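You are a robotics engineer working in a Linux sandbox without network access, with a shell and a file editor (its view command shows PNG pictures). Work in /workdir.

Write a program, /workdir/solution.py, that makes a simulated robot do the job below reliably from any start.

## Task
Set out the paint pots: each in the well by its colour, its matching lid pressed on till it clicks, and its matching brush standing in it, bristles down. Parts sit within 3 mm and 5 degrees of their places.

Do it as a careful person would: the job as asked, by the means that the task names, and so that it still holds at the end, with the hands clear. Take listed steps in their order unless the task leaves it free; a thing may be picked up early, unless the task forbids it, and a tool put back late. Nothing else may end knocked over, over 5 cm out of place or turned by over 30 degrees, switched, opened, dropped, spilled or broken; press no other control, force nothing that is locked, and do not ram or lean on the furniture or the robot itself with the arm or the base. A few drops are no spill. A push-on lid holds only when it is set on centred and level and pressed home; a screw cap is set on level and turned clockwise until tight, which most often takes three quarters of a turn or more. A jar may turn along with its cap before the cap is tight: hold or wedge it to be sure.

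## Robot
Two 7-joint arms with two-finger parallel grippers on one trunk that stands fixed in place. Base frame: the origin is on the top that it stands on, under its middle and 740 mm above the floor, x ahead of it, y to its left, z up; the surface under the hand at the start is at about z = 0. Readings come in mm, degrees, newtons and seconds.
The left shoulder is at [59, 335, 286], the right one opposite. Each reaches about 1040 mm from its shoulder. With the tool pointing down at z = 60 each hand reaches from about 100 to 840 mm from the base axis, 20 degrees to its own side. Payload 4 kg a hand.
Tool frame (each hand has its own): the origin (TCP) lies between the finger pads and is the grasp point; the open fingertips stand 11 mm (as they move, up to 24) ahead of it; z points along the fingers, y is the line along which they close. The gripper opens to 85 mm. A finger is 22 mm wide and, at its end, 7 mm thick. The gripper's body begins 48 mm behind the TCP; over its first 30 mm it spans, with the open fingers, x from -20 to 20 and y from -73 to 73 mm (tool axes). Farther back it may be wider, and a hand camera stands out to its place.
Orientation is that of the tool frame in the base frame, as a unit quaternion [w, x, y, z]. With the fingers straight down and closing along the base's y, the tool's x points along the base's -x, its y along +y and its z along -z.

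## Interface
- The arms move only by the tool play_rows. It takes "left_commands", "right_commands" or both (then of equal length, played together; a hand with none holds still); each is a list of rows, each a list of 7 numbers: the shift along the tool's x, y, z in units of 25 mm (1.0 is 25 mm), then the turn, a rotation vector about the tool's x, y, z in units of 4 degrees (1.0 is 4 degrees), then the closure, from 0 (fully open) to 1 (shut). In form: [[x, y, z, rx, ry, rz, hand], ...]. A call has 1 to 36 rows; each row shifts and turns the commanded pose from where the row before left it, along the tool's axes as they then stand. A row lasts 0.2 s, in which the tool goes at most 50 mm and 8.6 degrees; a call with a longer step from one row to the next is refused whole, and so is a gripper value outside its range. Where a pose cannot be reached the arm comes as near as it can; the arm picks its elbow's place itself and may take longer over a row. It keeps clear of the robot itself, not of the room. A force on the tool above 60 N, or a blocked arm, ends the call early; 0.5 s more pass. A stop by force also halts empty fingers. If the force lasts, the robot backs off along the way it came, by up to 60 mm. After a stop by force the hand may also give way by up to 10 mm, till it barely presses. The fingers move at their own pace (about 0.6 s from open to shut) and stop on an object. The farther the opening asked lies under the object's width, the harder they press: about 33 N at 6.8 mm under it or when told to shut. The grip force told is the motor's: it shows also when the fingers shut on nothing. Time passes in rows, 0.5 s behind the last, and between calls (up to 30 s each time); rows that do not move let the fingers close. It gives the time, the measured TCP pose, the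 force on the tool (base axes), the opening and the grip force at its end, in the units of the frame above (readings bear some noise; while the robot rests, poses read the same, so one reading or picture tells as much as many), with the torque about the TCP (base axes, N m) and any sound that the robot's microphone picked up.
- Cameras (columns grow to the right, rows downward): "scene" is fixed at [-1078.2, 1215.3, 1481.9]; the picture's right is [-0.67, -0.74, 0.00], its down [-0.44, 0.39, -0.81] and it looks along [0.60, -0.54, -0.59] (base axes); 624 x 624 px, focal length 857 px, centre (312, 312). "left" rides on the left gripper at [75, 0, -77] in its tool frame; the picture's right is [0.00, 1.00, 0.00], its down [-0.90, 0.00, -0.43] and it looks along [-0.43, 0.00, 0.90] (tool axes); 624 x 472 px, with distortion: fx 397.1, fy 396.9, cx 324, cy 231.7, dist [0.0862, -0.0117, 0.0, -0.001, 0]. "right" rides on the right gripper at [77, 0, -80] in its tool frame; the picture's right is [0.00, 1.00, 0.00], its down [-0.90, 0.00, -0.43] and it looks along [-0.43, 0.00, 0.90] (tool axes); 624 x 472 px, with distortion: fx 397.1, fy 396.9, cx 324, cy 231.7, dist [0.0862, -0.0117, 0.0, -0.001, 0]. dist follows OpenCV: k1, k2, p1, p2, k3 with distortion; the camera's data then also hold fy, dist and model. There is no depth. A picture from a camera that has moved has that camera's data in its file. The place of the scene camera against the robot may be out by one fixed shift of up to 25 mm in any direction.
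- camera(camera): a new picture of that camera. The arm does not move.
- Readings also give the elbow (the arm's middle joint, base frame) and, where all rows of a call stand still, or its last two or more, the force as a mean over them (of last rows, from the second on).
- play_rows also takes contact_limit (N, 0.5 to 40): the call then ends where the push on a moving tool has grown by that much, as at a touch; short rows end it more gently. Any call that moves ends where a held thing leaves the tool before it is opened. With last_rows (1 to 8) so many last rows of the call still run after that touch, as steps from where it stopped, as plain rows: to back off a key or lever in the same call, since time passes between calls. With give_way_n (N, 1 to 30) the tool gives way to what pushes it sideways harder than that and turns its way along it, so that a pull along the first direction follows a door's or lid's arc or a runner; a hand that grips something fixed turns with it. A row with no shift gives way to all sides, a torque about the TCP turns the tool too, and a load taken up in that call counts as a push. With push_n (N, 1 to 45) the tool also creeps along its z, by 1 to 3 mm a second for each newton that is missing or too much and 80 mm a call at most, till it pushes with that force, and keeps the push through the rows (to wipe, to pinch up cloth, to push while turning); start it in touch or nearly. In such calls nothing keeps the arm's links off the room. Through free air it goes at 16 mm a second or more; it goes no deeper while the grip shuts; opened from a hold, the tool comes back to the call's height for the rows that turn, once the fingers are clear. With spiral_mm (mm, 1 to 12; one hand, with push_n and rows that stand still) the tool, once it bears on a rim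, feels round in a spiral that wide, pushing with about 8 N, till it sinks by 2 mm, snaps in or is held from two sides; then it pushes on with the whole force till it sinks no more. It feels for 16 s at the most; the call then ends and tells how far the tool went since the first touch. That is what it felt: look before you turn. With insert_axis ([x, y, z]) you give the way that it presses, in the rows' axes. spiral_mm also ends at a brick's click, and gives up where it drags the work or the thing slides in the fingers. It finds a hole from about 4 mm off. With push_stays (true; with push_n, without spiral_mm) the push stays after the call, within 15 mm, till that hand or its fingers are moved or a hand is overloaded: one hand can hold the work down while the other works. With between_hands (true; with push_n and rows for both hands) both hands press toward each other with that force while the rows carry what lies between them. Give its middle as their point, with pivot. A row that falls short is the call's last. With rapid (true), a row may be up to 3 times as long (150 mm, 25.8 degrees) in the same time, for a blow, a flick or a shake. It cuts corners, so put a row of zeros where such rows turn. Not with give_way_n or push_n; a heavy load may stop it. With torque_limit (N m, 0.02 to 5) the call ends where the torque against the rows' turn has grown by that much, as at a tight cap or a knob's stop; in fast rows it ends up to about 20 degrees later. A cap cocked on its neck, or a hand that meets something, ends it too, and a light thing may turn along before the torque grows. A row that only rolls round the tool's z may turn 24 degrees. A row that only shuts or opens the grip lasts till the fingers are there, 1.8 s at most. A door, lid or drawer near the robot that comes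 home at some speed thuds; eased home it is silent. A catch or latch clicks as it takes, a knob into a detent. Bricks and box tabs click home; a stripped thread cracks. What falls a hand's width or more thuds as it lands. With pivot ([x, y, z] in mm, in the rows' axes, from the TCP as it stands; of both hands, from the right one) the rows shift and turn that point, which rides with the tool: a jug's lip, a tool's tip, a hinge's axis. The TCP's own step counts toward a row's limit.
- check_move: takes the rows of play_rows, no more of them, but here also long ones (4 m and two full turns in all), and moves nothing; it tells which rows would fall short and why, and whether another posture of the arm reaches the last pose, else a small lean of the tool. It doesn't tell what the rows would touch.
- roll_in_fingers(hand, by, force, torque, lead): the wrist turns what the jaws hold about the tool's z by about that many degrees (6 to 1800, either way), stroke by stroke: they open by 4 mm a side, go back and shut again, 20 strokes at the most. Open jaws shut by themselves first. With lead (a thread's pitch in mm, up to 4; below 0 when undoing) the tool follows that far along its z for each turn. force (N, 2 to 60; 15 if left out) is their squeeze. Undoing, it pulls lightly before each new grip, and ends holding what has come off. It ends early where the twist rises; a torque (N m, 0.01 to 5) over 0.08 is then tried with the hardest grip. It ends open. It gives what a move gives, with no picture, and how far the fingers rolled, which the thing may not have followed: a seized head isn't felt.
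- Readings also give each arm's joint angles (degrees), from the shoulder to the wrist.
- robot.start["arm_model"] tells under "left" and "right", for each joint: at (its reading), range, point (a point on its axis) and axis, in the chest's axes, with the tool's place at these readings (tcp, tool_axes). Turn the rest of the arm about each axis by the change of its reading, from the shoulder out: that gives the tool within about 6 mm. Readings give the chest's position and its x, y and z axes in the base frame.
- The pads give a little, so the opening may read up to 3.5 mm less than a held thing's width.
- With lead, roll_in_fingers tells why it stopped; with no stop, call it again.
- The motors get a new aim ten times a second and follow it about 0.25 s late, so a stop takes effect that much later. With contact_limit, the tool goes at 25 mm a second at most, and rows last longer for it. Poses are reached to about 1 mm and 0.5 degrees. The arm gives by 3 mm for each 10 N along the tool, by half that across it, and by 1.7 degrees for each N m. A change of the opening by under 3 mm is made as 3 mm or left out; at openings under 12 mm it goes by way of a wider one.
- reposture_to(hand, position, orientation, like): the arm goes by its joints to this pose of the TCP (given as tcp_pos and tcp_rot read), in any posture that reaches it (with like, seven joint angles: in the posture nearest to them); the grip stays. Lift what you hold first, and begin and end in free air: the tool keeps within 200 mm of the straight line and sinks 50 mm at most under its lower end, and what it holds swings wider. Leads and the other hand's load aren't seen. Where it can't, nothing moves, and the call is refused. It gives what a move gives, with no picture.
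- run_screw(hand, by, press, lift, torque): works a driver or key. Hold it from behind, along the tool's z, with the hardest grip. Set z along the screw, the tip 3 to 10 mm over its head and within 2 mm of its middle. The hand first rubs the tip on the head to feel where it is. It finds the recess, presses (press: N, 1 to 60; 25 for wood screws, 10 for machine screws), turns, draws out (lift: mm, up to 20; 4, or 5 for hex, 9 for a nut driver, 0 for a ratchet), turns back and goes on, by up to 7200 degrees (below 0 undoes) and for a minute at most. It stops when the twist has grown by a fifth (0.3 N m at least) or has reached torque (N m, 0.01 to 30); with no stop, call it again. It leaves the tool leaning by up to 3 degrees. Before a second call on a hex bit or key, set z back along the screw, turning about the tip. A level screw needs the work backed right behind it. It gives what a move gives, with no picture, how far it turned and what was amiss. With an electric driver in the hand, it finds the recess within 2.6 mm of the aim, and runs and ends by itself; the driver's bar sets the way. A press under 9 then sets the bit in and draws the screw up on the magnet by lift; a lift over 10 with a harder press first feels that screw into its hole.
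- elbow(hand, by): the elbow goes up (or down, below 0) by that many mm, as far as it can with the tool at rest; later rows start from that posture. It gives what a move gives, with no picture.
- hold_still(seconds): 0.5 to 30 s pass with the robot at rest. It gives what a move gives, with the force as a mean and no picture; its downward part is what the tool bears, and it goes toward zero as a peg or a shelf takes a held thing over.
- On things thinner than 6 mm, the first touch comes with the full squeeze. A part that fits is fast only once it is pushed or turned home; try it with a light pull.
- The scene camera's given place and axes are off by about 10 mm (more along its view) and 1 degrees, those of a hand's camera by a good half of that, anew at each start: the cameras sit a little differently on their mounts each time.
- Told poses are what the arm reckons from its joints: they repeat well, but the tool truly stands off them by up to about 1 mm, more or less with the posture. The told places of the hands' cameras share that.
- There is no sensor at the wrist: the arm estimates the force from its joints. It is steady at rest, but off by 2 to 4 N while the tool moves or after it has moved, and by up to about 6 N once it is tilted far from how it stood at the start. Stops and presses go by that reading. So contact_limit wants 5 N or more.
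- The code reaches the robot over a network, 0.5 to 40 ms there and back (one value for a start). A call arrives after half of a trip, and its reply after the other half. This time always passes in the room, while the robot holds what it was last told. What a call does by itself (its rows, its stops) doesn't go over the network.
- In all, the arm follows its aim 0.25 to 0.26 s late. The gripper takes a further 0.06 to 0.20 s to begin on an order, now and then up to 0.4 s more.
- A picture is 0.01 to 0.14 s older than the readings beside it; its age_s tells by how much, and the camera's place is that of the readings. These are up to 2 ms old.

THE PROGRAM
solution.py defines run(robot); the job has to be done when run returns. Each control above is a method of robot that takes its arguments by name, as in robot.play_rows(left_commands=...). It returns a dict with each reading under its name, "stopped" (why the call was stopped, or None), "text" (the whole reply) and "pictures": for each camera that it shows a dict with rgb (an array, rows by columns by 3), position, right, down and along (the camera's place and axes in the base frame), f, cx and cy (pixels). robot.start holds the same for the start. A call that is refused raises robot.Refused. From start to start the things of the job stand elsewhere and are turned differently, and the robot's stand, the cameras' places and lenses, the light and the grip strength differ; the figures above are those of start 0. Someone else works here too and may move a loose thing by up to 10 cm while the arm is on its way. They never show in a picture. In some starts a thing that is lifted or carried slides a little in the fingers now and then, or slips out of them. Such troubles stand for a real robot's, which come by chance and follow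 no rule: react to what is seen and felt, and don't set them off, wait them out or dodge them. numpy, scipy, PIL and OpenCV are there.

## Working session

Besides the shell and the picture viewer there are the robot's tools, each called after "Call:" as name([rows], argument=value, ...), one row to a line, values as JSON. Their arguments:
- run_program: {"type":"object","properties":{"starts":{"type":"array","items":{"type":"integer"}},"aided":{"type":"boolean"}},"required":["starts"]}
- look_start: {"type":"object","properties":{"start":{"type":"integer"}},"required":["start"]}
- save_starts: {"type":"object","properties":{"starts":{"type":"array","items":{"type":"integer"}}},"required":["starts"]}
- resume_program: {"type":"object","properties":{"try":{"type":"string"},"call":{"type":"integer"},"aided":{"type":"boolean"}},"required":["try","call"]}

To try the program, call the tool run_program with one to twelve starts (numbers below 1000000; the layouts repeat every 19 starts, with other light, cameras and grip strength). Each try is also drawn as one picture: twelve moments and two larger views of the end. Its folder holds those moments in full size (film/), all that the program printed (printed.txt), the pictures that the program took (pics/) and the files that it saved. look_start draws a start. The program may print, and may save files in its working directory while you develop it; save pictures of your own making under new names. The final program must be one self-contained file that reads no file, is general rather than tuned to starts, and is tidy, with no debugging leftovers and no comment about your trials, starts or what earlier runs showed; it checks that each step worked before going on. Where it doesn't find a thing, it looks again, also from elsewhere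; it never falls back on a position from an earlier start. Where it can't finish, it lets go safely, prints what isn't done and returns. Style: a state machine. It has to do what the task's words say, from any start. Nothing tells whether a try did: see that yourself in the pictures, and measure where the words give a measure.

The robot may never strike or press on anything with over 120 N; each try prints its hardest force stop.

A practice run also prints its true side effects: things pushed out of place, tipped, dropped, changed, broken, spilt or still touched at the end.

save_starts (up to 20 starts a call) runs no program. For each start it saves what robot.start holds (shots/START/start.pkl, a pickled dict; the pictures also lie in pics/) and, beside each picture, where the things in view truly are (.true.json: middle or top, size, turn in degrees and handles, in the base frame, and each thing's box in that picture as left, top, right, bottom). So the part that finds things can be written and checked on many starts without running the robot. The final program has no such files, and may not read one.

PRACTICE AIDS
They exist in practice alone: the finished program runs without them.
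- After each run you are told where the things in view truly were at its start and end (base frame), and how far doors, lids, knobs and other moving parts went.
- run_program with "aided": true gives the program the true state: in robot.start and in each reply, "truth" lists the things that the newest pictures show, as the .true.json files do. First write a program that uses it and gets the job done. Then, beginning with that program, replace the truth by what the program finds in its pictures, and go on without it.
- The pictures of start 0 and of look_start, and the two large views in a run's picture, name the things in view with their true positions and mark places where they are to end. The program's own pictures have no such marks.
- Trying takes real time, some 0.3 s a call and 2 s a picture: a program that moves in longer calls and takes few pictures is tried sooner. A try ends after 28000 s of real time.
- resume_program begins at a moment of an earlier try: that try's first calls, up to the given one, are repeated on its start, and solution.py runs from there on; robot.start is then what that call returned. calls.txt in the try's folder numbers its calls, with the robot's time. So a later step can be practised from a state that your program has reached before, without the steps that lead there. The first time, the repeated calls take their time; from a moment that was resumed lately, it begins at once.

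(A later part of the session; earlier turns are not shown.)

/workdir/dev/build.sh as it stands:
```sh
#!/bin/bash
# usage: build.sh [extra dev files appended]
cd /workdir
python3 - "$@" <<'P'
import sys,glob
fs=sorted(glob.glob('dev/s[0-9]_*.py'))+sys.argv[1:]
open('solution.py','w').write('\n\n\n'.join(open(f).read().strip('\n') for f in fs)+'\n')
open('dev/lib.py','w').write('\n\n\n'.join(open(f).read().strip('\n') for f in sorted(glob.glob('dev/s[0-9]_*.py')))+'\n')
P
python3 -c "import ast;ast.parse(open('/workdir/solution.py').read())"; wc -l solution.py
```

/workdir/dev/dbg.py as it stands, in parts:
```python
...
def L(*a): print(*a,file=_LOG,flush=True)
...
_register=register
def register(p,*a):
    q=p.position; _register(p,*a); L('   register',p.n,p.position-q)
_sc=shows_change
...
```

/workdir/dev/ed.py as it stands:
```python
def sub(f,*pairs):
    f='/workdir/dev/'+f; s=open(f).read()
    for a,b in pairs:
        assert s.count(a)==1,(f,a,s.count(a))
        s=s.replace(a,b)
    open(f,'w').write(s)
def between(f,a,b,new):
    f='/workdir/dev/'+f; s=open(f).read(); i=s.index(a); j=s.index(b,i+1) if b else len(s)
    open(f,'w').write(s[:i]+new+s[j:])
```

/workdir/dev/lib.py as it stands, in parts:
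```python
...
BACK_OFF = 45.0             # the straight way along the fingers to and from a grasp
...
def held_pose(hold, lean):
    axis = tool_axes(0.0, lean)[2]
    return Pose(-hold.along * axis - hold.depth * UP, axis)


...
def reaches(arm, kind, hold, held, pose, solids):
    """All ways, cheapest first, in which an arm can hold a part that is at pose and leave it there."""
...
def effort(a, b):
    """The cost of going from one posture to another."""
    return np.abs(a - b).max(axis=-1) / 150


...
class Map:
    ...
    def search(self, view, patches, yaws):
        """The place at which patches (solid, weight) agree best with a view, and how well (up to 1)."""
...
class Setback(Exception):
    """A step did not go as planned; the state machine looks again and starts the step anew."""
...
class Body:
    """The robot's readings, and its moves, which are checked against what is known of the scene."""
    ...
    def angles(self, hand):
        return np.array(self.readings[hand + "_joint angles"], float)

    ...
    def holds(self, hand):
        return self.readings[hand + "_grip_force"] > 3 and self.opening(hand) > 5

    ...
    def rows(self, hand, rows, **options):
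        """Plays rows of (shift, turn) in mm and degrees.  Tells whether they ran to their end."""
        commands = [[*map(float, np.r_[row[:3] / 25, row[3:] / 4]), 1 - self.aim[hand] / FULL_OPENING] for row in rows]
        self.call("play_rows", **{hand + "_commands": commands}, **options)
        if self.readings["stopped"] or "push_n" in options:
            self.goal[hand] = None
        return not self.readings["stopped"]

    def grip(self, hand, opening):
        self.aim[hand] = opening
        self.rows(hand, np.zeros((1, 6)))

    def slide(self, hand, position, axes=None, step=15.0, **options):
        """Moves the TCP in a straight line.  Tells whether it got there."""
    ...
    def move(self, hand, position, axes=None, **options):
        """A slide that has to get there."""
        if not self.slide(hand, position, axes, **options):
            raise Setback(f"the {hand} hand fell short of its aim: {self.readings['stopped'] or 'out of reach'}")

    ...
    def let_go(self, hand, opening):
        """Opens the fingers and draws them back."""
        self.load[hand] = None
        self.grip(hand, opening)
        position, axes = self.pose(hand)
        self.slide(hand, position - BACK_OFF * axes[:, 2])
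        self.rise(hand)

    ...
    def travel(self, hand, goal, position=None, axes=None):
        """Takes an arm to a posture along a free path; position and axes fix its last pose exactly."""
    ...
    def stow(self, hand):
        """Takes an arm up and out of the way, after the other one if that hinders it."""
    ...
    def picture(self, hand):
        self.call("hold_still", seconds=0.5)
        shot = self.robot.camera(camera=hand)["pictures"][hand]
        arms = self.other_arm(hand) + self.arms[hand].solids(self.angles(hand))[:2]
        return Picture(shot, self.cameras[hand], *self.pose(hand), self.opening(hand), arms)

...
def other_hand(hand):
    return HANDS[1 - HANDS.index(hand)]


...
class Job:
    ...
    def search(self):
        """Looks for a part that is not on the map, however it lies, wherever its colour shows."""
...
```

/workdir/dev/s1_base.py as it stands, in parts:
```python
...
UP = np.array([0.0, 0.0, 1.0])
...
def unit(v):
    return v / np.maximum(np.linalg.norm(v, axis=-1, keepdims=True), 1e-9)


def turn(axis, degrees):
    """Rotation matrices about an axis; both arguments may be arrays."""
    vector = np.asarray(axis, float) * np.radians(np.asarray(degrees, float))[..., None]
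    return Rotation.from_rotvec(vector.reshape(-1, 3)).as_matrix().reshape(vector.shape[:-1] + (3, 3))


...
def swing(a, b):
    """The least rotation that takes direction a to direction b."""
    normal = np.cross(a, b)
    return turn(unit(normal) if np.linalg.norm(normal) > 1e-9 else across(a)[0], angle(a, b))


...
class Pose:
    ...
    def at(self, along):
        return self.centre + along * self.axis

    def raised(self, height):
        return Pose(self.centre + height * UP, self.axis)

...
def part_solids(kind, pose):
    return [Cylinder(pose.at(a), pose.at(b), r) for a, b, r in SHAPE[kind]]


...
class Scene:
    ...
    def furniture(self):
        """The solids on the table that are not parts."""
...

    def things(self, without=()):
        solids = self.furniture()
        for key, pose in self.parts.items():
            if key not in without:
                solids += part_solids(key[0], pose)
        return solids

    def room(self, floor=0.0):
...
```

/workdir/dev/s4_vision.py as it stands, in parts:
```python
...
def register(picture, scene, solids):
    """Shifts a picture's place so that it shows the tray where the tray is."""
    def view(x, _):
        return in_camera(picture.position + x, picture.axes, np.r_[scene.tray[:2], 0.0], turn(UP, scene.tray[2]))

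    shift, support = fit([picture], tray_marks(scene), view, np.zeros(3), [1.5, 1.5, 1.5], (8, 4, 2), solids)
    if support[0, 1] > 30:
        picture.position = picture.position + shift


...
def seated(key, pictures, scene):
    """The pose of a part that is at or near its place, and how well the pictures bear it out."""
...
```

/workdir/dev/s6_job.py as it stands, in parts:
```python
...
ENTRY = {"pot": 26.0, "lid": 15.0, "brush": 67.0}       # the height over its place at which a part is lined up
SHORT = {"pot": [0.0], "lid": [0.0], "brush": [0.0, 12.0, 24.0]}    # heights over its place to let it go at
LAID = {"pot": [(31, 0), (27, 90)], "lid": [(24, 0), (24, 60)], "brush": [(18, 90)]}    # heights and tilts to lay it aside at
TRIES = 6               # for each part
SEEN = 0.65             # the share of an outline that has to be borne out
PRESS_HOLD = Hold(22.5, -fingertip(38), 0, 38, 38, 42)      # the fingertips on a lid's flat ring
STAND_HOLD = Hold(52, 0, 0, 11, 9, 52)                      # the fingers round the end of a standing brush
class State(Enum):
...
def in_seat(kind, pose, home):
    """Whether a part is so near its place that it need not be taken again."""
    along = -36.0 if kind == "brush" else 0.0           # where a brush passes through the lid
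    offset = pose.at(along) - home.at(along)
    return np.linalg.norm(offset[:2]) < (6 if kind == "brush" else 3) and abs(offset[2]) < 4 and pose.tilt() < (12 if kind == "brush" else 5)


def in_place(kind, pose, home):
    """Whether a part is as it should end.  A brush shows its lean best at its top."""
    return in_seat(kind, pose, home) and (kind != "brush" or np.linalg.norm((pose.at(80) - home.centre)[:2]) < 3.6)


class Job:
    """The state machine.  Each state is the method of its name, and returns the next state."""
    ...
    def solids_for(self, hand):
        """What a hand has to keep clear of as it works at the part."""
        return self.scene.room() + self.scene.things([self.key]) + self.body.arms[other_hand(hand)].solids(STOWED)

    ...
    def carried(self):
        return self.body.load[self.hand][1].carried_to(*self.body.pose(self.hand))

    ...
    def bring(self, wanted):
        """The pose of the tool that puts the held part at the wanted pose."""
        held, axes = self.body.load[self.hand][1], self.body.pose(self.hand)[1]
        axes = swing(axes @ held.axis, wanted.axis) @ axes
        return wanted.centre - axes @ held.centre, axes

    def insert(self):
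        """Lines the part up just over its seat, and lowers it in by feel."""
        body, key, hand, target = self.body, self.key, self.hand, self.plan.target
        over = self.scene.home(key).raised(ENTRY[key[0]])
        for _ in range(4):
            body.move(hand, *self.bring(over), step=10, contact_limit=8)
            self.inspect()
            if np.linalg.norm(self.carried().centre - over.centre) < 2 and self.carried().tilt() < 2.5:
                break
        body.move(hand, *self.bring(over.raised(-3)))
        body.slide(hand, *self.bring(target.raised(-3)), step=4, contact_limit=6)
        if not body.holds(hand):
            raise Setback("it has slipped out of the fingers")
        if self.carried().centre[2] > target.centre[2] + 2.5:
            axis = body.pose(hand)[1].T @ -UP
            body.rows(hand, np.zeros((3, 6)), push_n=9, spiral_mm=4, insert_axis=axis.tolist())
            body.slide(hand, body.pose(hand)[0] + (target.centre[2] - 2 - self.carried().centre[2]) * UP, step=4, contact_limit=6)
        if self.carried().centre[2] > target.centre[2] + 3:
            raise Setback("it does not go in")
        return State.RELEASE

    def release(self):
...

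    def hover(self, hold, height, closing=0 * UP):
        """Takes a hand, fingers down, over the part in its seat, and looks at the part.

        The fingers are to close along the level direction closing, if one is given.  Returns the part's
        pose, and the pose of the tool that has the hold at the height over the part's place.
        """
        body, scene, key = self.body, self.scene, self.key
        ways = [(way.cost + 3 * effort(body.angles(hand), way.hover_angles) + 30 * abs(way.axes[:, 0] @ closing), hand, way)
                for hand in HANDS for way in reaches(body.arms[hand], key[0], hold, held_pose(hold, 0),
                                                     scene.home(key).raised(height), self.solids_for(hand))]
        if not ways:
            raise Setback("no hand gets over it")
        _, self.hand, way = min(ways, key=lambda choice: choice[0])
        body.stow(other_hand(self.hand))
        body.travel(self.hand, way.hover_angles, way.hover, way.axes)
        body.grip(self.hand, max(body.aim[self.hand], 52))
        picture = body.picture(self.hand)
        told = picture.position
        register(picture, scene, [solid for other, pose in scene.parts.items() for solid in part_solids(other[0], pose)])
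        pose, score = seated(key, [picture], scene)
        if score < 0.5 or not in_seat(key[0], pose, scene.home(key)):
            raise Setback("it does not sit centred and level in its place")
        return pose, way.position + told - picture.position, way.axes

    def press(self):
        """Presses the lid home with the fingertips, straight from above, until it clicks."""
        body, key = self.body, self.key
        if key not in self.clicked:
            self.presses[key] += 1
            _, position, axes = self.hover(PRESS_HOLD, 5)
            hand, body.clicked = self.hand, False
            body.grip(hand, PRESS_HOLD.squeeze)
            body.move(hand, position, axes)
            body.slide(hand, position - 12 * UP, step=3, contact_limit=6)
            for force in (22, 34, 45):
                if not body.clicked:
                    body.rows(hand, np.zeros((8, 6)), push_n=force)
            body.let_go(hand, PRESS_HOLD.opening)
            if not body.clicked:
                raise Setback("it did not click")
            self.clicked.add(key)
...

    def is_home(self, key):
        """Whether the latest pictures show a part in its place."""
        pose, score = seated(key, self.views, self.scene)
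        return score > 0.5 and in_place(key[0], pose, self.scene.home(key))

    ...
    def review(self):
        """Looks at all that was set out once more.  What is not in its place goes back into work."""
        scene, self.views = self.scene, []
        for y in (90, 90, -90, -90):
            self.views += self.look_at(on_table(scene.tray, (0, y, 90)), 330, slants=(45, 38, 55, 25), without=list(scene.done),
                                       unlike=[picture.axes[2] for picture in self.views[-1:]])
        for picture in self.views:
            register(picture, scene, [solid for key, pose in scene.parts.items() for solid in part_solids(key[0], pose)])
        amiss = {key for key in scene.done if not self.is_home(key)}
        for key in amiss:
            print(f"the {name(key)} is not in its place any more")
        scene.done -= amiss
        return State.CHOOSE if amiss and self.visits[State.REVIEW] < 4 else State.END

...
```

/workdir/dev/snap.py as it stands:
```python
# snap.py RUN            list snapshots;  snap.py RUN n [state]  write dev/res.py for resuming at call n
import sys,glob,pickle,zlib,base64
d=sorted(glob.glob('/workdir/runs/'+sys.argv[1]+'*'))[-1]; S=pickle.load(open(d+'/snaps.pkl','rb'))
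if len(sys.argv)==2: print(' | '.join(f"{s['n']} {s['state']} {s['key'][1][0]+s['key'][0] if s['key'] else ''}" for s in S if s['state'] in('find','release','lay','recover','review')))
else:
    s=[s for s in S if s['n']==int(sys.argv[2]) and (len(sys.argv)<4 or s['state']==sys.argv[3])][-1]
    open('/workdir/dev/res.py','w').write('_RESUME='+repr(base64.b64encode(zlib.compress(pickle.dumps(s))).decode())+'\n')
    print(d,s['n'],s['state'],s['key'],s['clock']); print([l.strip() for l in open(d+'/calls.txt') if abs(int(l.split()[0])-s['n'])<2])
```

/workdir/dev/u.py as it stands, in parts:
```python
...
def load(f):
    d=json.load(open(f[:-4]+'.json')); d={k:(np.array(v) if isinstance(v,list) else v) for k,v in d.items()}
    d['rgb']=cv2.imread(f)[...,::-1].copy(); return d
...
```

```bash
cd /workdir; sed -n '/^STAND (.brush., .blue/,$p' runs/016_start214/log.txt | grep -E "seated|^[A-Z]|AFTER" | grep -v -E "'(pot|lid)'" | sed -e "s/moved.*score/sc/" | cut -c1-170; echo; sed -n 545,575p runs/016_start209/log.txt | cut -c1-140; grep -E "^(FIND|LAY|PICK|CARRY).*brush|plan.*lean|SETBACK" runs/016_start222/log.txt | tail -24
```

```text
STAND ('brush', 'blue') cpu 92
   seated ('brush', 'blue') pics [851] at [ 303.  -200.8   97.8] ax [-3.8 -1.7 57.1] sc 0.91 ERR [-2.   0.2 -0.2] tilt 5
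   seated ('brush', 'blue') pics [855] at [ 304.8 -197.2   97.8] ax [-4.4  4.  57. ] sc 0.68 ERR [-0.2  3.8 -0.2] tilt 5
   seated ('brush', 'blue') pics [855] at [ 304.3 -199.9   97.9] ax [-5.1 -2.5 57. ] sc 0.93 ERR [-0.7  1.1 -0.1] tilt 5
   AFTER stand -1,-1t1
   seated ('brush', 'blue') pics [871] at [ 308.6 -199.6   98. ] ax [-1.1 -1.7 57.3] sc 0.91 ERR [-0.4  1.4 -0. ] tilt 1
CHOOSE  cpu 93
REVIEW ('brush', 'blue') cpu 93
   seated ('brush', 'yellow') pics [884, 881, 878, 875] at [310.9 -41.6  97.9] ax [-0.2 -0.9 57.3] sc 0.94 ERR [ 0.9 -0.6 -0.1] tilt 0
   seated ('brush', 'green') pics [884, 881, 878, 875] at [ 309.2 -119.4   97.7] ax [-0.7 -0.3 57.3] sc 0.97 ERR [ 0.2 -0.4 -0.3] tilt 0
   seated ('brush', 'red') pics [875, 878] at [311.9  40.1  97.9] ax [-0.1 -0.9 57.3] sc 0.94 ERR [ 1.9 -0.9 -0.1] tilt 0
   seated ('brush', 'blue') pics [881, 884, 875] at [ 308.2 -200.8   97.7] ax [-1.4 -0.6 57.3] sc 0.96 ERR [-0.8  0.2 -0.3] tilt 1
CHOOSE  cpu 96
FIND ('brush', 'blue') cpu 96
STAND ('brush', 'blue') cpu 96
   seated ('brush', 'blue') pics [891] at [ 309.9 -200.2   97.9] ax [-2.2 -0.8 57.3] sc 0.86 ERR [ 0.9  0.8 -0.1] tilt 1
CHOOSE  cpu 96
REVIEW ('brush', 'blue') cpu 96
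   seated ('brush', 'yellow') pics [897, 894, 900, 903] at [311.7 -40.7  97.5] ax [ 0.7 -0.6 57.3] sc 0.85 ERR [ 1.7  0.3 -0.5] tilt 0
   seated ('brush', 'green') pics [897, 894, 900, 903] at [ 310.2 -118.8   97.5] ax [-0.   0.3 57.3] sc 0.91 ERR [ 1.2  0.2 -0.5] tilt 0
   seated ('brush', 'red') pics [894, 897, 900, 903] at [312.4  40.9  97.2] ax [ 0.5 -0.2 57.3] sc 0.76 ERR [ 2.4 -0.1 -0.8] tilt 0
   seated ('brush', 'red') pics [894, 897, 900, 903] at [312.6  40.8  97.2] ax [ 0.4 -0.2 57.3] sc 0.76 ERR [ 2.6 -0.2 -0.8] tilt 0
   seated ('brush', 'red') pics [894, 897, 900, 903] at [312.4  41.1  97.1] ax [ 0.5 -0.3 57.3] sc 0.76 ERR [ 2.4  0.1 -0.9] tilt 0
   seated ('brush', 'red') pics [894, 897, 900, 903] at [312.3  41.2  97.1] ax [ 0.5 -0.3 57.3] sc 0.77 ERR [ 2.3  0.2 -0.9] tilt 0
   seated ('brush', 'red') pics [894, 897, 900, 903] at [312.2  41.2  97.1] ax [ 0.5 -0.3 57.3] sc 0.76 ERR [ 2.2  0.2 -0.9] tilt 0
   seated ('brush', 'red') pics [894, 897, 900, 903] at [312.2  41.1  97.1] ax [ 0.5 -0.3 57.3] sc 0.76 ERR [ 2.2  0.1 -0.9] tilt 0
   seated ('brush', 'red') pics [894, 897, 900, 903] at [312.4  40.8  97.2] ax [ 0.5 -0.2 57.3] sc 0.76 ERR [ 2.4 -0.2 -0.8] tilt 0
   seated ('brush', 'red') pics [894, 897, 900, 903] at [312.5  40.6  97.2] ax [ 0.4 -0.2 57.3] sc 0.76 ERR [ 2.5 -0.4 -0.8] tilt 0
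   seated ('brush', 'red') pics [894, 897, 900, 903] at [312.6  40.6  97.2] ax [ 0.4 -0.2 57.3] sc 0.76 ERR [ 2.6 -0.4 -0.8] tilt 0
   seated ('brush', 'red') pics [894, 897, 900, 903] at [312.7  40.7  97. ] ax [ 0.4 -0.1 57.3] sc 0.76 ERR [ 2.7 -0.3 -1. ] tilt 0
   seated ('brush', 'red') pics [894, 897, 900, 903] at [312.4  41.3  96.9] ax [ 0.5 -0.2 57.3] sc 0.76 ERR [ 2.4  0.3 -1.1] tilt 0
   seated ('brush', 'red') pics [894, 897, 900, 903] at [312.1  41.6  96.8] ax [ 0.5 -0.3 57.3] sc 0.77 ERR [ 2.1  0.6 -1.2] tilt 0
   seated ('brush', 'red') pics [894, 897, 900, 903] at [312.   41.6  96.8] ax [ 0.5 -0.3 57.3] sc 0.76 ERR [ 2.   0.6 -1.2] tilt 0
   seated ('brush', 'red') pics [894, 897, 900, 903] at [312.1  41.2  96.9] ax [ 0.5 -0.2 57.3] sc 0.76 ERR [ 2.1  0.2 -1.1] tilt 0
   seated ('brush', 'red') pics [894, 897, 900, 903] at [312.7  40.3  97.1] ax [ 0.4 -0.1 57.3] sc 0.76 ERR [ 2.7 -0.7 -0.9] tilt 0
   seated ('brush', 'red') pics [894, 897, 900, 903] at [312.8  40.3  97.1] ax [ 0.3 -0.1 57.3] sc 0.76 ERR [ 2.8 -0.7 -0.9] tilt 0
   seated ('brush', 'blue') pics [903, 900] at [ 309.  -200.2   97.7] ax [-0.2 -0.4 57.3] sc 0.93 ERR [ 0.   0.8 -0.3] tilt 1

   inspect ('brush', 'yellow') pics [565, 567] at [260.9   9.  173.6] ax [ 1.8  1.4 57.3] moved [-0.  -0.1  0.4] 2.3 score 0.79 ERR [-0.1 -0
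INSERT ('brush', 'yellow') cpu 56
  #568 t904 play l {'contact_limit': 8} [244.6  -3.5 190.2] F [-4.8 -2.6  2.7] w 10.9 35.2 
   register 570 [0. 0. 0.]
   register 572 [ 0.8 -0.5  1.6]
   inspect ('brush', 'yellow') pics [570, 572] at [260.2   9.7 165.1] ax [ 0.1  0.2 57.3] moved [-0.1  0.1  0.2] 0.1 score 0.78 ERR [ 0.2  0
  #573 t908 play l  [245.6  -4.3 186.7] F [-6.  -4.3  3.5] w 10.9 36.2 
  #574 t912 play l {'contact_limit': 6} [246.1  -3.3 121.4] F [-4.9 -3.3  5.8] w 10.9 35.6 
RELEASE ('brush', 'yellow') cpu 57
  #575 t912 play l  [245.5  -4.1 120.4] F [-4.1 -2.5  2.9] w 31.6 0.0 
  #576 t914 play l  [212.2 -31.8 130.7] F [-1.8 -5.1  2.1] w 31.6 0.0 
  #577 t915 play l  [212.4 -31.2 173.7] F [-5.4 -3.9 -0.3] w 31.6 0.1 
   AFTER release 2,0t1
  SETBACK no free path for the left arm
RECOVER ('brush', 'yellow') cpu 58
MAP ('brush', 'yellow') cpu 58
  SETBACK no free path for the left arm
RECOVER ('brush', 'yellow') cpu 58
MAP ('brush', 'yellow') cpu 58
  #579 t919 repo l  [209.7 -46.  188.3] F [-3.1 -3.3  0.5] w 31.6 0.1 
  #580 t921 repo l  [168.6  23.4 209.1] F [ 0.1 -5.3  1.2] w 31.6 0.0 
  #581 t923 repo l  [ 95.9  49.9 242.1] F [ 0.5 -1.3 -0.7] w 31.6 0.0 
  #582 t924 repo l  [ 40.5  44.8 298.3] F [ 2.2  0.1 -3. ] w 31.6 0.2 
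  #583 t926 repo l  [ 31.7  42.7 367.1] F [-1.1  1.3 -5.2] w 31.6 0.1 
  #584 t928 repo l  [131.8  31.1 441.8] F [-0.9 -1.  -4.4] w 31.6 0.0 
  #585 t929 repo l  [244.4  78.6 510.3] F [-3.  -1.1 -2.2] w 31.6 0.1 
  #586 t931 repo l  [333.1 185.5 574.6] F [-2.  -2.  -1.7] w 31.6 0.1 
  #587 t932 repo l  [361.2 329.  635.2] F [-1.9 -3.8 -0.1] w 31.6 0.0 
  #588 t940 repo r  [ 360.4 -328.   635.3] F [-3.2  0.3  1.4] w 85.1 0.0 
  #589 t942 repo l  [148.2 151.5 380.7] F [ 0.3  1.7 -2.3] w 31.6 0.0 
  #590 t944 play l  [148.7 151.9 381.5] F [-2.3  2.5 -3.8] w 84.8 0.0 
PICK ('brush', 'red') cpu 64
CARRY ('brush', 'red') cpu 64
FIND ('brush', 'yellow') cpu 67
   plan left -20 -20 lean -90.0 cost 7.6 to [320. 240.  18.]
PICK ('brush', 'yellow') cpu 129
LAY ('brush', 'yellow') cpu 129
FIND ('brush', 'yellow') cpu 129
   plan right -45 -20 lean -90.0 cost 8.1 to [320. 240.  18.]
PICK ('brush', 'yellow') cpu 186
LAY ('brush', 'yellow') cpu 186
FIND ('brush', 'yellow') cpu 186
  SETBACK no grasp takes it to its place
FIND ('brush', 'yellow') cpu 237
   plan right 22 -20 lean 90.0 cost 7.4 to [210.8 -90.3  98. ]
PICK ('brush', 'yellow') cpu 238
CARRY ('brush', 'yellow') cpu 238
FIND ('brush', 'green') cpu 239
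   plan right 22 -20 lean -75.0 cost 4.7 to [ 210.4 -170.3   98. ]
PICK ('brush', 'green') cpu 241
CARRY ('brush', 'green') cpu 241
FIND ('brush', 'blue') cpu 246
   plan right 22 -20 lean -90.0 cost 5.1 to [ 210.  -250.3   98. ]
PICK ('brush', 'blue') cpu 248
CARRY ('brush', 'blue') cpu 248
```

```bash
cd /workdir; p(){ sed -n "$2,$3p" runs/016_start$1/log.txt | grep -v register | sed -e "s/stopped in row.*/STOP/; s/'//g" | cut -c1-210; echo; }; p 209 270 283; p 214 374 385; p 222 268 279; p 219 92 116
```

```text
CARRY (lid, green) cpu 34
  #278 t464 repo r  [260.8 -71.3 136.8] F [-0.1  0.   0.3] w 53.2 14.4 
   inspect (lid, green) pics [280] at [259.8 -70.7 117.6] ax [ 0.4  0.2 57.3] moved [-0.7  0.5  1.2] 0.3 score 0.88 ERR [-0.2  0.3  1.6] tilt 0
INSERT (lid, green) cpu 35
  #281 t468 play r {contact_limit: 8} [260.7 -71.2  84.4] F [-0.2  0.9  1.7] w 56.3 24.5 
   inspect (lid, green) pics [283] at [259.8 -70.5  66.6] ax [ 0.1 -0.3 57.3] moved [-0.1 -0.   1.5] 0.1 score 0.83 ERR [-1.2  0.5  1.6] tilt 0
  #284 t470 play r  [260.6 -71.6  80.7] F [ 0.  -0.1  1.5] w 56.3 25.1 
  #285 t472 play r {contact_limit: 6} [260.8 -71.   70.9] F [-1.1  0.   1.8] w 56.3 24.8 STOP
  #286 t489 play r {push_n: 9, spiral_mm: 4} [260.7 -70.4  69.7] F [-1.3  0.8 10.1] w 55.7 23.6 
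  #287 t490 play r {contact_limit: 6} [260.8 -70.3  69. ] F [-2.   0.3 15.4] w 55.7 24.1 
RELEASE (lid, green) cpu 35
  #288 t491 play r  [260.7 -70.3  68.6] F [-0.7  0.9  1.2] w 75.9 0.1 

   inspect (lid, blue) pics [398] at [ 309.7 -200.5  116.2] ax [ 0.2  0.3 57.3] moved [ 0.2 -0.5  0.3] 0.5 score 0.85 ERR [-0.3 -1.5  2.2] tilt 0
INSERT (lid, blue) cpu 66
  #399 t664 play l {contact_limit: 8} [ 310.3 -200.1   96.6] F [ 0.1 -0.4 -1.1] w 56.1 20.5 
   inspect (lid, blue) pics [401] at [ 310.  -200.8   66.4] ax [-0.  -0.1 57.3] moved [-0.7 -0.5  0.7] 0.1 score 0.84 ERR [ 0.  -1.8  2.4] tilt 0
  #402 t666 play l  [ 309.7 -199.6   93. ] F [ 0.2 -0.1 -0.1] w 56.1 20.4 
  #403 t667 play l {contact_limit: 6} [ 310.4 -200.2   83.5] F [-1.  -0.2 -0.2] w 56.1 20.5 STOP
  #404 t684 play l {push_n: 9, spiral_mm: 4} [ 307.9 -200.2   83.9] F [ 5.8 -1.   5.2] w 56.1 20.9 
  #405 t685 play l {contact_limit: 6} [ 308.3 -200.2   83.4] F [ 1.   0.4 -0.1] w 56.1 20.6 STOP
RELEASE (lid, blue) cpu 67
  #406 t686 play l  [ 308.3 -200.1   83.2] F [ 0.7  0.5 -1.3] w 76.3 0.0 

   inspect (lid, red) pics [339] at [210.7 -10.5 117.8] ax [ 0.6  0.2 57.3] moved [ 0.1 -0.2  1.4] 0.5 score 0.90 ERR [-0.3 -0.5  1.8] tilt 0
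INSERT (lid, red) cpu 54
  #340 t613 play r {contact_limit: 8} [210.4 -10.6  84.2] F [-2.2  0.6 -0.9] w 55.7 25.1 
   inspect (lid, red) pics [342] at [210.2 -10.6  66.3] ax [ 0.2  0.  57.3] moved [-0.8  0.1  1.2] 0.2 score 0.81 ERR [-0.8 -0.6  1.3] tilt 0
  #343 t615 play r  [212.2 -10.7  79.8] F [-1.8  0.4 -0.1] w 55.7 25.2 
  #344 t616 play r {contact_limit: 6} [210.7  -9.8  71.1] F [-2.3  1.1  1.2] w 55.7 24.9 STOP
  #345 t634 play r {push_n: 9, spiral_mm: 4} [210.1  -9.   70.2] F [-3.7 -1.5  4.4] w 55.7 25.2 
  #346 t634 play r {contact_limit: 6} [210.1  -9.1  70.3] F [-2.2  0.9 -0.1] w 55.7 25.3 STOP
RELEASE (lid, red) cpu 54
  #347 t636 play r  [209.5  -8.2  70. ] F [-1.7  1.5 -0.9] w 76.2 0.1 

  #131 t253 repo l  [260.6 109.4 149. ] F [-0.5  1.4  1.1] w 50.0 17.0 
   inspect (pot, yellow) pics [133] at [260.5 111.1 123.7] ax [-0.1  0.2 57.3] moved [0.7 1.  0.3] 0.2 score 0.97 ERR [0.5 0.1 0.7] tilt 0
INSERT (pot, yellow) cpu 23
  #134 t257 play l {contact_limit: 8} [260.2 108.7  88.9] F [ 0.2 -1.7  1.1] w 50.0 17.0 
   inspect (pot, yellow) pics [136] at [259.7 109.9  63.6] ax [-0.2  0.3 57.3] moved [-0.4 -0.4 -0. ] 0.1 score 0.97 ERR [ 0.7 -0.1 -0.4] tilt 0
  #137 t259 play l  [261.4 109.1  87. ] F [ 0.9 -1.5  0.9] w 50.0 16.8 
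  #138 t261 play l {contact_limit: 6} [261.1 109.2  69.5] F [ 1.6 -1.6  0.3] w 49.2 20.1 STOP
  #139 t278 play l {push_n: 9, spiral_mm: 4} [260.9 108.1  69.4] F [0.4 0.1 6.6] w 49.2 20.8 
  #140 t279 play l {contact_limit: 6} [260.8 108.2  69.5] F [3.3 1.2 0.2] w 49.2 19.5 STOP
  SETBACK it does not go in
RECOVER (pot, yellow) cpu 23
  #141 t281 play l  [259.4 108.3 149.5] F [-0.6 -0.8 -0.6] w 49.2 20.3 
CARRY (pot, yellow) cpu 23
  #142 t282 repo l  [260.9 108.9 148.6] F [ 3.  -0.3 -0.1] w 49.2 20.2 
   inspect (pot, yellow) pics [144] at [260.7 109.9 118.1] ax [-0.5  0.9 57.3] moved [ 0.4 -0.4 -5.1] 1.0 score 0.97 ERR [ 0.7 -0.1  0.1] tilt 1
INSERT (pot, yellow) cpu 23
  #145 t286 play l {contact_limit: 8} [261.1 109.1  94.8] F [1.7 0.1 0.8] w 49.2 19.7 
   inspect (pot, yellow) pics [147] at [260.5 110.7  63.9] ax [-0.  -0.1 57.3] moved [-0.2  0.1 -0.5] 0.1 score 0.97 ERR [ 0.5 -0.3 -0.1] tilt 0
  #148 t288 play l  [261.3 109.1  91.7] F [ 1.2 -0.5  0.7] w 49.2 19.9 
  #149 t290 play l {contact_limit: 6} [261.4 108.9  68.7] F [ 0.3 -0.6  1.2] w 49.2 19.7 STOP
RELEASE (pot, yellow) cpu 24
```

```bash
cd /workdir/dev; cat > t22.py <<'EOF'
import sys,glob,re,pickle,numpy as np
from scipy.spatial.transform import Rotation
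np.set_printoptions(precision=1,suppress=True)
for d in sorted(sum((glob.glob('/workdir/runs/'+a+'*') for a in sys.argv[1:]),[])):
    T=open(d+'/log.txt').read().split('\n'); S=[s for s in pickle.load(open(d+'/snaps.pkl','rb')) if s['state']=='release' and s['key'][0]=='brush']
    idx=[i for i,l in enumerate(T) if l.startswith("RELEASE ('brush")]
    for s,i in zip(S,idx):
        h=s['job']['hand']; w,x,y,z=s['readings'][h+'_tcp_rot']; R=Rotation.from_quat([x,y,z,w]).as_matrix()
        f=R[:2,2]/np.linalg.norm(R[:2,2]); B=np.array([f,[-f[1],f[0]]])
        a=[l for l in T[i:i+8] if 'AFTER' in l]
        if not a or 't' not in a[0].split()[-1] or '(' in a[0]: continue
        m=re.match(r'(-?\d+),(-?\d+)t(\d+)',a[0].split()[-1]); o=B@[int(m[1]),int(m[2])]
        held=s['body']['load'][h][1][2]; ax=R@held['axis']; c=R@held['centre']+s['readings'][h+'_tcp_pos']
        P=lambda l:np.array(re.search(r'\[(.*?)\]',l[l.index('}')+1 if '}' in l else 0:])[1].split(),float)
        jump=P(T[i+1])-P(T[i-1])
        print(d[-3:],s['key'][1][0],h[0],'toolz_z %.2f'%R[2,2],'x_z %.0f'%R[2,0],'fell',o,'t',m[3],'tilt',B@ax[:2]*57.3,'stop' if 'stopped' in T[i-1] else '----','jump',B@jump[:2],round(jump[2],1),'g',s['readings'][h+'_grip_force'])
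EOF
python3 t22.py 016
```

```text
209 r l toolz_z 0.06 x_z -1 fell [-1.6  4.8] t 5 tilt [-0.1 -0.1] stop jump [0. 0.] -0.1 g 35.3
209 y l toolz_z -0.21 x_z -1 fell [ 1.5 -1.3] t 1 tilt [-0.3  0.1] ---- jump [-1.  -0.2] -1.0 g 35.6
209 g r toolz_z -0.01 x_z 1 fell [ 0.9 -0.5] t 0 tilt [-0.4 -0.1] ---- jump [ 0.2 -0.1] -0.1 g 35.9
209 b l toolz_z -0.20 x_z -1 fell [-1. -2.] t 0 tilt [-0.3 -0. ] stop jump [-0.   0.1] -0.2 g 35.6
210 r l toolz_z -0.25 x_z -1 fell [1.8 3.7] t 2 tilt [ 0.  -0.3] stop jump [0. 0.] -0.1 g 35.0
210 y r toolz_z 0.01 x_z 1 fell [0. 0.] t 1 tilt [-0.2 -0.2] ---- jump [-0.   0.1] -2.0 g 35.0
210 g r toolz_z -0.01 x_z 1 fell [-0.5  5.6] t 6 tilt [0.1 0.2] stop jump [0. 0.] -0.1 g 35.3
210 b r toolz_z -0.00 x_z 1 fell [4.2 2.8] t 4 tilt [-0.4 -0.1] stop jump [-0.5 -0.2] 0.1 g 35.2
213 r r toolz_z -0.26 x_z -1 fell [ 4.8 -1.6] t 5 tilt [-0.1 -0.2] stop jump [0.  0.1] -0.1 g 36.5
213 y l toolz_z -0.53 x_z -1 fell [ 1.9 -4.6] t 4 tilt [-0.1  0. ] ---- jump [ 0.1 -0.1] -0.1 g 36.7
213 g r toolz_z -0.26 x_z -1 fell [-1.4 -0.4] t 0 tilt [-0.   0.1] stop jump [-0.   0.1] 0.0 g 37.1
213 b r toolz_z 0.03 x_z -1 fell [ 0.7 -1.9] t 1 tilt [-0.1 -0.1] stop jump [-0.4 -0.5] -0.1 g 37.1
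214 r l toolz_z -0.00 x_z -1 fell [ 2.5 -4.3] t 6 tilt [-0.1 -0.3] stop jump [0. 0.] -0.1 g 35.1
214 y l toolz_z -0.28 x_z -1 fell [ 4.1 -0.4] t 3 tilt [ 0.  -0.2] stop jump [0. 0.] -0.2 g 34.7
214 g l toolz_z -0.25 x_z -1 fell [-5.7  2. ] t 7 tilt [-0.2  0. ] stop jump [-0.1  0. ] 0.0 g 34.8
214 b l toolz_z -0.29 x_z -1 fell [-5. -1.] t 5 tilt [-0.2 -0. ] stop jump [-0.1 -0. ] -0.1 g 35.4
219 r l toolz_z 0.01 x_z -1 fell [0. 0.] t 1 tilt [-0.1  0. ] stop jump [0. 0.] -0.1 g 35.0
219 y l toolz_z -0.25 x_z -1 fell [-4.   3.2] t 4 tilt [-0.3 -0.1] stop jump [0. 0.] 0.0 g 34.4
219 g l toolz_z 0.01 x_z -1 fell [0. 0.] t 0 tilt [-0.2 -0.1] ---- jump [0. 0.] -0.1 g 34.8
219 b l toolz_z -0.22 x_z -1 fell [ 0.9 -0.5] t 0 tilt [-0.2 -0. ] ---- jump [ 0.1 -0.1] -0.1 g 34.7
222 r r toolz_z -0.25 x_z -1 fell [-4.   1.1] t 4 tilt [-0. -0.] stop jump [0.1 0.1] -0.1 g 38.1
222 y r toolz_z 0.01 x_z 1 fell [1.4 0.1] t 1 tilt [-0.5 -0.1] ---- jump [-0.5 -0.1] -1.9 g 38.2
222 g r toolz_z -0.26 x_z -1 fell [-0.6 -3.1] t 3 tilt [-0.1 -0.1] stop jump [0.  0.1] -0.1 g 37.3
222 b r toolz_z 0.00 x_z -1 fell [-1.7  1. ] t 1 tilt [-0.   0.2] stop jump [0. 0.] 0.0 g 37.3
```

```bash
cd /workdir/dev; cat > e.py <<'EOF'
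from ed import *
between('s6_job.py','    def hover(self','    def is_home(','''    def hover(self, hold, height, closing=0 * UP):
        """Takes a hand, fingers down, over the part in its seat, and adds a picture of the part.

        The fingers are to close along the level direction closing, if one is given.  Returns the part's
        pose, and the pose of the tool that has the hold at the height over the part's place.
        """
        body, scene, key = self.body, self.scene, self.key
        ways = [(way.cost + 3 * effort(body.angles(hand), way.hover_angles) + 30 * abs(way.axes[:, 0] @ closing), hand, way)
                for hand in HANDS for way in reaches(body.arms[hand], key[0], hold, held_pose(hold, 0),
                                                     scene.home(key).raised(height), self.solids_for(hand))]
        if not ways:
            raise Setback("no hand gets over it")
        _, self.hand, way = min(ways, key=lambda choice: choice[0])
        body.stow(other_hand(self.hand))
        body.travel(self.hand, way.hover_angles, way.hover, way.axes)
        body.grip(self.hand, max(body.aim[self.hand], 52))
        self.views.append(body.picture(self.hand))
        shift = register(self.views[-1], scene, scene.part_solids())
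        pose, score = seated(key, self.views, scene)
        if score < 0.5 or not in_seat(key[0], pose, scene.home(key)):
            raise Setback("it does not sit centred and level in its place")
        return pose, way.position - shift, way.axes

    def press(self):
        """Presses the lid home with the fingertips, straight from above, until it clicks."""
        body, key, self.views = self.body, self.key, []
        if key not in self.clicked:
            self.presses[key] += 1
            _, position, axes = self.hover(PRESS_HOLD, 5)
            hand, body.clicked = self.hand, False
            body.grip(hand, PRESS_HOLD.squeeze)
            body.move(hand, position, axes)
            body.slide(hand, position - 12 * UP, step=3, contact_limit=6)
            for force in (22, 34, 45):
                if not body.clicked:
                    body.rows(hand, np.zeros((8, 6)), push_n=force)
            body.let_go(hand, PRESS_HOLD.opening)
            if not body.clicked:
                raise Setback("it did not click")
            self.clicked.add(key)
            self.views = [body.picture(hand)]
        return State.CHECK

    def stand(self):
        """Sets a leaning brush upright: the fingers close on it along its lean, and ease off again."""
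        body, scene, key = self.body, self.scene, self.key
        home, clear = scene.home(key), 27.0
        for _ in range(8):
            self.views = []
            pose, _, axes = self.hover(STAND_HOLD, clear)
            if not in_place("brush", pose, home):
                pose, _, _ = self.hover(STAND_HOLD, clear, axes[:, 0])
            if in_place("brush", pose, home):
                scene.parts[key] = pose
                scene.done.add(key)
                return State.CHOOSE
            pose, position, axes = self.hover(STAND_HOLD, clear, unit(pose.axis * [1, 1, 0]))
            hand, lean = self.hand, unit(pose.axis * [1, 1, 0])
            foot, top = ((pose.at(along) - home.centre) * [1, 1, 0] for along in (-80, 80))
            position = position + unit(foot) * min(np.linalg.norm(foot), 1.2)
            axes = swing(axes[:, 1], lean * np.sign(axes[:, 1] @ lean)) @ axes
            body.move(hand, position + BACK_OFF * UP, axes)
            body.grip(hand, min(2 * np.linalg.norm(top) + 20, 70))
            body.move(hand, position - clear * UP, axes, step=8, contact_limit=6)
            for opening in STEPS:
                body.grip(hand, opening)
            body.let_go(hand, STAND_HOLD.opening)
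            body.move(hand, position + BACK_OFF * UP)
        raise Setback("it does not stay upright")

''')
sub('s6_job.py',('SEEN = 0.65 ','STEPS = (9, 13)\nSEEN = 0.65 '),
('register(picture, scene, [solid for other, pose in scene.parts.items() for solid in part_solids(other[0], pose)])','register(picture, scene, scene.part_solids())'),
('register(picture, scene, [solid for key, pose in scene.parts.items() for solid in part_solids(key[0], pose)])','register(picture, scene, scene.part_solids())'),
('''SHORT = {''','''SLACK = {"pot": 9.0, "lid": 4.5, "brush": 15.0}         # stopped this short of its place, it is in its seat
SHORT = {'''),
('''        body.slide(hand, *self.bring(target.raised(-3)), step=4, contact_limit=6)
        if not body.holds(hand):
            raise Setback("it has slipped out of the fingers")
        if self.carried().centre[2] > target.centre[2] + 2.5:
            axis = body.pose(hand)[1].T @ -UP
            body.rows(hand, np.zeros((3, 6)), push_n=9, spiral_mm=4, insert_axis=axis.tolist())
            body.slide(hand, body.pose(hand)[0] + (target.centre[2] - 2 - self.carried().centre[2]) * UP, step=4, contact_limit=6)
        if self.carried().centre[2] > target.centre[2] + 3:
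            raise Setback("it does not go in")
        return State.RELEASE
''','''        body.slide(hand, *self.bring(target.raised(-0.5 if key[0] == "brush" else -2)), step=4, contact_limit=6)
        if body.holds(hand) and self.carried().centre[2] > target.centre[2] + SLACK[key[0]]:
            axis = body.pose(hand)[1].T @ -UP
            body.rows(hand, np.zeros((3, 6)), push_n=9, spiral_mm=4, insert_axis=axis.tolist())
            body.slide(hand, body.pose(hand)[0] + (target.centre[2] - self.carried().centre[2]) * UP, step=4, contact_limit=6)
        if not body.holds(hand):
            raise Setback("it has slipped out of the fingers")
        if self.carried().centre[2] > target.centre[2] + SLACK[key[0]]:
            raise Setback("it does not go in")
        return State.RELEASE
'''))
sub('s1_base.py',('''    def things(self, without=()):
        solids = self.furniture()
        for key, pose in self.parts.items():
            if key not in without:
                solids += part_solids(key[0], pose)
        return solids
''','''    def part_solids(self, without=()):
        return [solid for key, pose in self.parts.items() if key not in without for solid in part_solids(key[0], pose)]

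    def things(self, without=()):
        return self.furniture() + self.part_solids(without)
'''))
sub('s4_vision.py',('''shows the tray where the tray is."""''','''shows the tray where the tray is.  Returns the shift."""'''),
('''    if support[0, 1] > 30:
        picture.position = picture.position + shift
''','''    shift *= support[0, 1] > 30
    picture.position = picture.position + shift
    return shift
'''))
sub('dbg.py',("q=p.position; _register(p,*a); L('   register',p.n,p.position-q)","r=_register(p,*a); L('   register',p.n,r); return r"))
EOF
python3 e.py; cat > x1.py <<'EOF'
_stand=Job.stand; _rng=np.random.default_rng(1); _seq=[]; _cyc=[0]
def _T(b):
    T={t.get('name'):t for t in b.readings.get('truth') or []}; c=_job[0].key[1]; t,p=T.get(c+' chubby brush'),T.get(c+' funnel lid')
    return t and p and f"{int(t['centre'][0]-p['centre'][0])},{int(t['centre'][1]-p['centre'][1])}t{t['tilt']}"
_g=Body.grip
def _grip(self,hand,o):
    global STEPS
    if sys._getframe(1).f_code.co_name=='stand' and o not in STEPS:
        f=sys._getframe(1).f_locals; _cyc[0]+=1; STEPS=[(23,17,9,13),(9,13),(20,9,12.5)][_cyc[0]%3]
        _seq.append(f"{STEPS} foot{f['foot'][:2]} top{f['top'][:2]}")
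    _g(self,hand,o)
    if sys._getframe(1).f_code.co_name in('stand','let_go'): _seq.append(_T(self))
    if sys._getframe(1).f_code.co_name=='let_go': L('SEQ',*_seq); _seq.clear()
Body.grip=_grip
def stand(self):
    i=0
    while _cyc[0]<30:
        i+=1
        try: _stand(self)
        except Setback as e: L('SEQ',e)
        b=self.body; h=self.hand
        p,R=b.pose(h); a=_rng.uniform(-50,50); self.scene.done.discard(self.key)
        c=np.r_[self.scene.home(self.key).centre[:2],165]; R=turn(UP,a*(1 if abs(b.angles(h)[6])<110 else 0))@R
        b.grip(h,40); b.move(h,c,R); b.grip(h,20); b.slide(h,c+R[:,1]*(8+1*(i%2))*_rng.choice([-1,1]),step=12); b.grip(h,60); b.move(h,p)
    return State.END
Job.stand=stand
EOF
cd ..; python3 dev/snap.py 016_start214 | tr '|' '\n' | grep "release gbrush"
```

```text
 676 release gbrush 
```

```bash
cd /workdir; python3 dev/snap.py 016_start214 676 release; grep -n " $(python3 -c "
import pickle;print([s['clock'] for s in pickle.load(open('runs/016_start214/snaps.pkl','rb')) if s['n']==676][0])") s" runs/016_start214/calls.txt; dev/build.sh dev/dbg.py dev/res.py dev/x1.py
```

```text
/workdir/runs/016_start214 676 release ('brush', 'green') 1086.8
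['675 1082.4 s play_rows', '676 1086.8 s play_rows', '677 1087.9 s play_rows']
676:676 1086.8 s play_rows
2008 solution.py
```

```bash
cd /workdir; ls; ls dev; cat dev/x1.py; wc -l dev/s*.py
```

```text
dev
pics
runs
shots
solution.py
start0
v
ba0.py
base0.py
build.sh
c1.py
dbg.py
e.py
ed.py
fake.py
kin0.py
kin1.py
lib.py
mont.py
ov.py
p1.py
p2.py
p3.py
p4.py
p5.py
res.py
rl.py
s1_base.py
s2_arm.py
s3_plan.py
s4_vision.py
s5_body.py
s6_job.py
sm.py
snap.py
t1.py
t10.py
t11.py
t12.py
t13.py
t14.py
t15.py
t16.py
t17.py
t18.py
t19.py
t2.py
t20.py
t21.py
t22.py
t3.py
t4.py
t5.py
t6.py
t6b.py
t7.py
t8.py
t9.py
tab.py
truth.py
u.py
x1.py
_stand=Job.stand; _rng=np.random.default_rng(1); _seq=[]; _cyc=[0]
def _T(b):
    T={t.get('name'):t for t in b.readings.get('truth') or []}; c=_job[0].key[1]; t,p=T.get(c+' chubby brush'),T.get(c+' funnel lid')
    return t and p and f"{int(t['centre'][0]-p['centre'][0])},{int(t['centre'][1]-p['centre'][1])}t{t['tilt']}"
_g=Body.grip
def _grip(self,hand,o):
    global STEPS
    if sys._getframe(1).f_code.co_name=='stand' and o not in STEPS:
        f=sys._getframe(1).f_locals; _cyc[0]+=1; STEPS=[(23,17,9,13),(9,13),(20,9,12.5)][_cyc[0]%3]
        _seq.append(f"{STEPS} foot{f['foot'][:2]} top{f['top'][:2]}")
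    _g(self,hand,o)
    if sys._getframe(1).f_code.co_name in('stand','let_go'): _seq.append(_T(self))
    if sys._getframe(1).f_code.co_name=='let_go': L('SEQ',*_seq); _seq.clear()
Body.grip=_grip
def stand(self):
    i=0
    while _cyc[0]<30:
        i+=1
        try: _stand(self)
        except Setback as e: L('SEQ',e)
        b=self.body; h=self.hand
        p,R=b.pose(h); a=_rng.uniform(-50,50); self.scene.done.discard(self.key)
        c=np.r_[self.scene.home(self.key).centre[:2],165]; R=turn(UP,a*(1 if abs(b.angles(h)[6])<110 else 0))@R
        b.grip(h,40); b.move(h,c,R); b.grip(h,20); b.slide(h,c+R[:,1]*(8+1*(i%2))*_rng.choice([-1,1]),step=12); b.grip(h,60); b.move(h,p)
    return State.END
Job.stand=stand
  250 dev/s1_base.py
  151 dev/s2_arm.py
  198 dev/s3_plan.py
  541 dev/s4_vision.py
  183 dev/s5_body.py
  535 dev/s6_job.py
   17 dev/sm.py
    8 dev/snap.py
 1883 total
```

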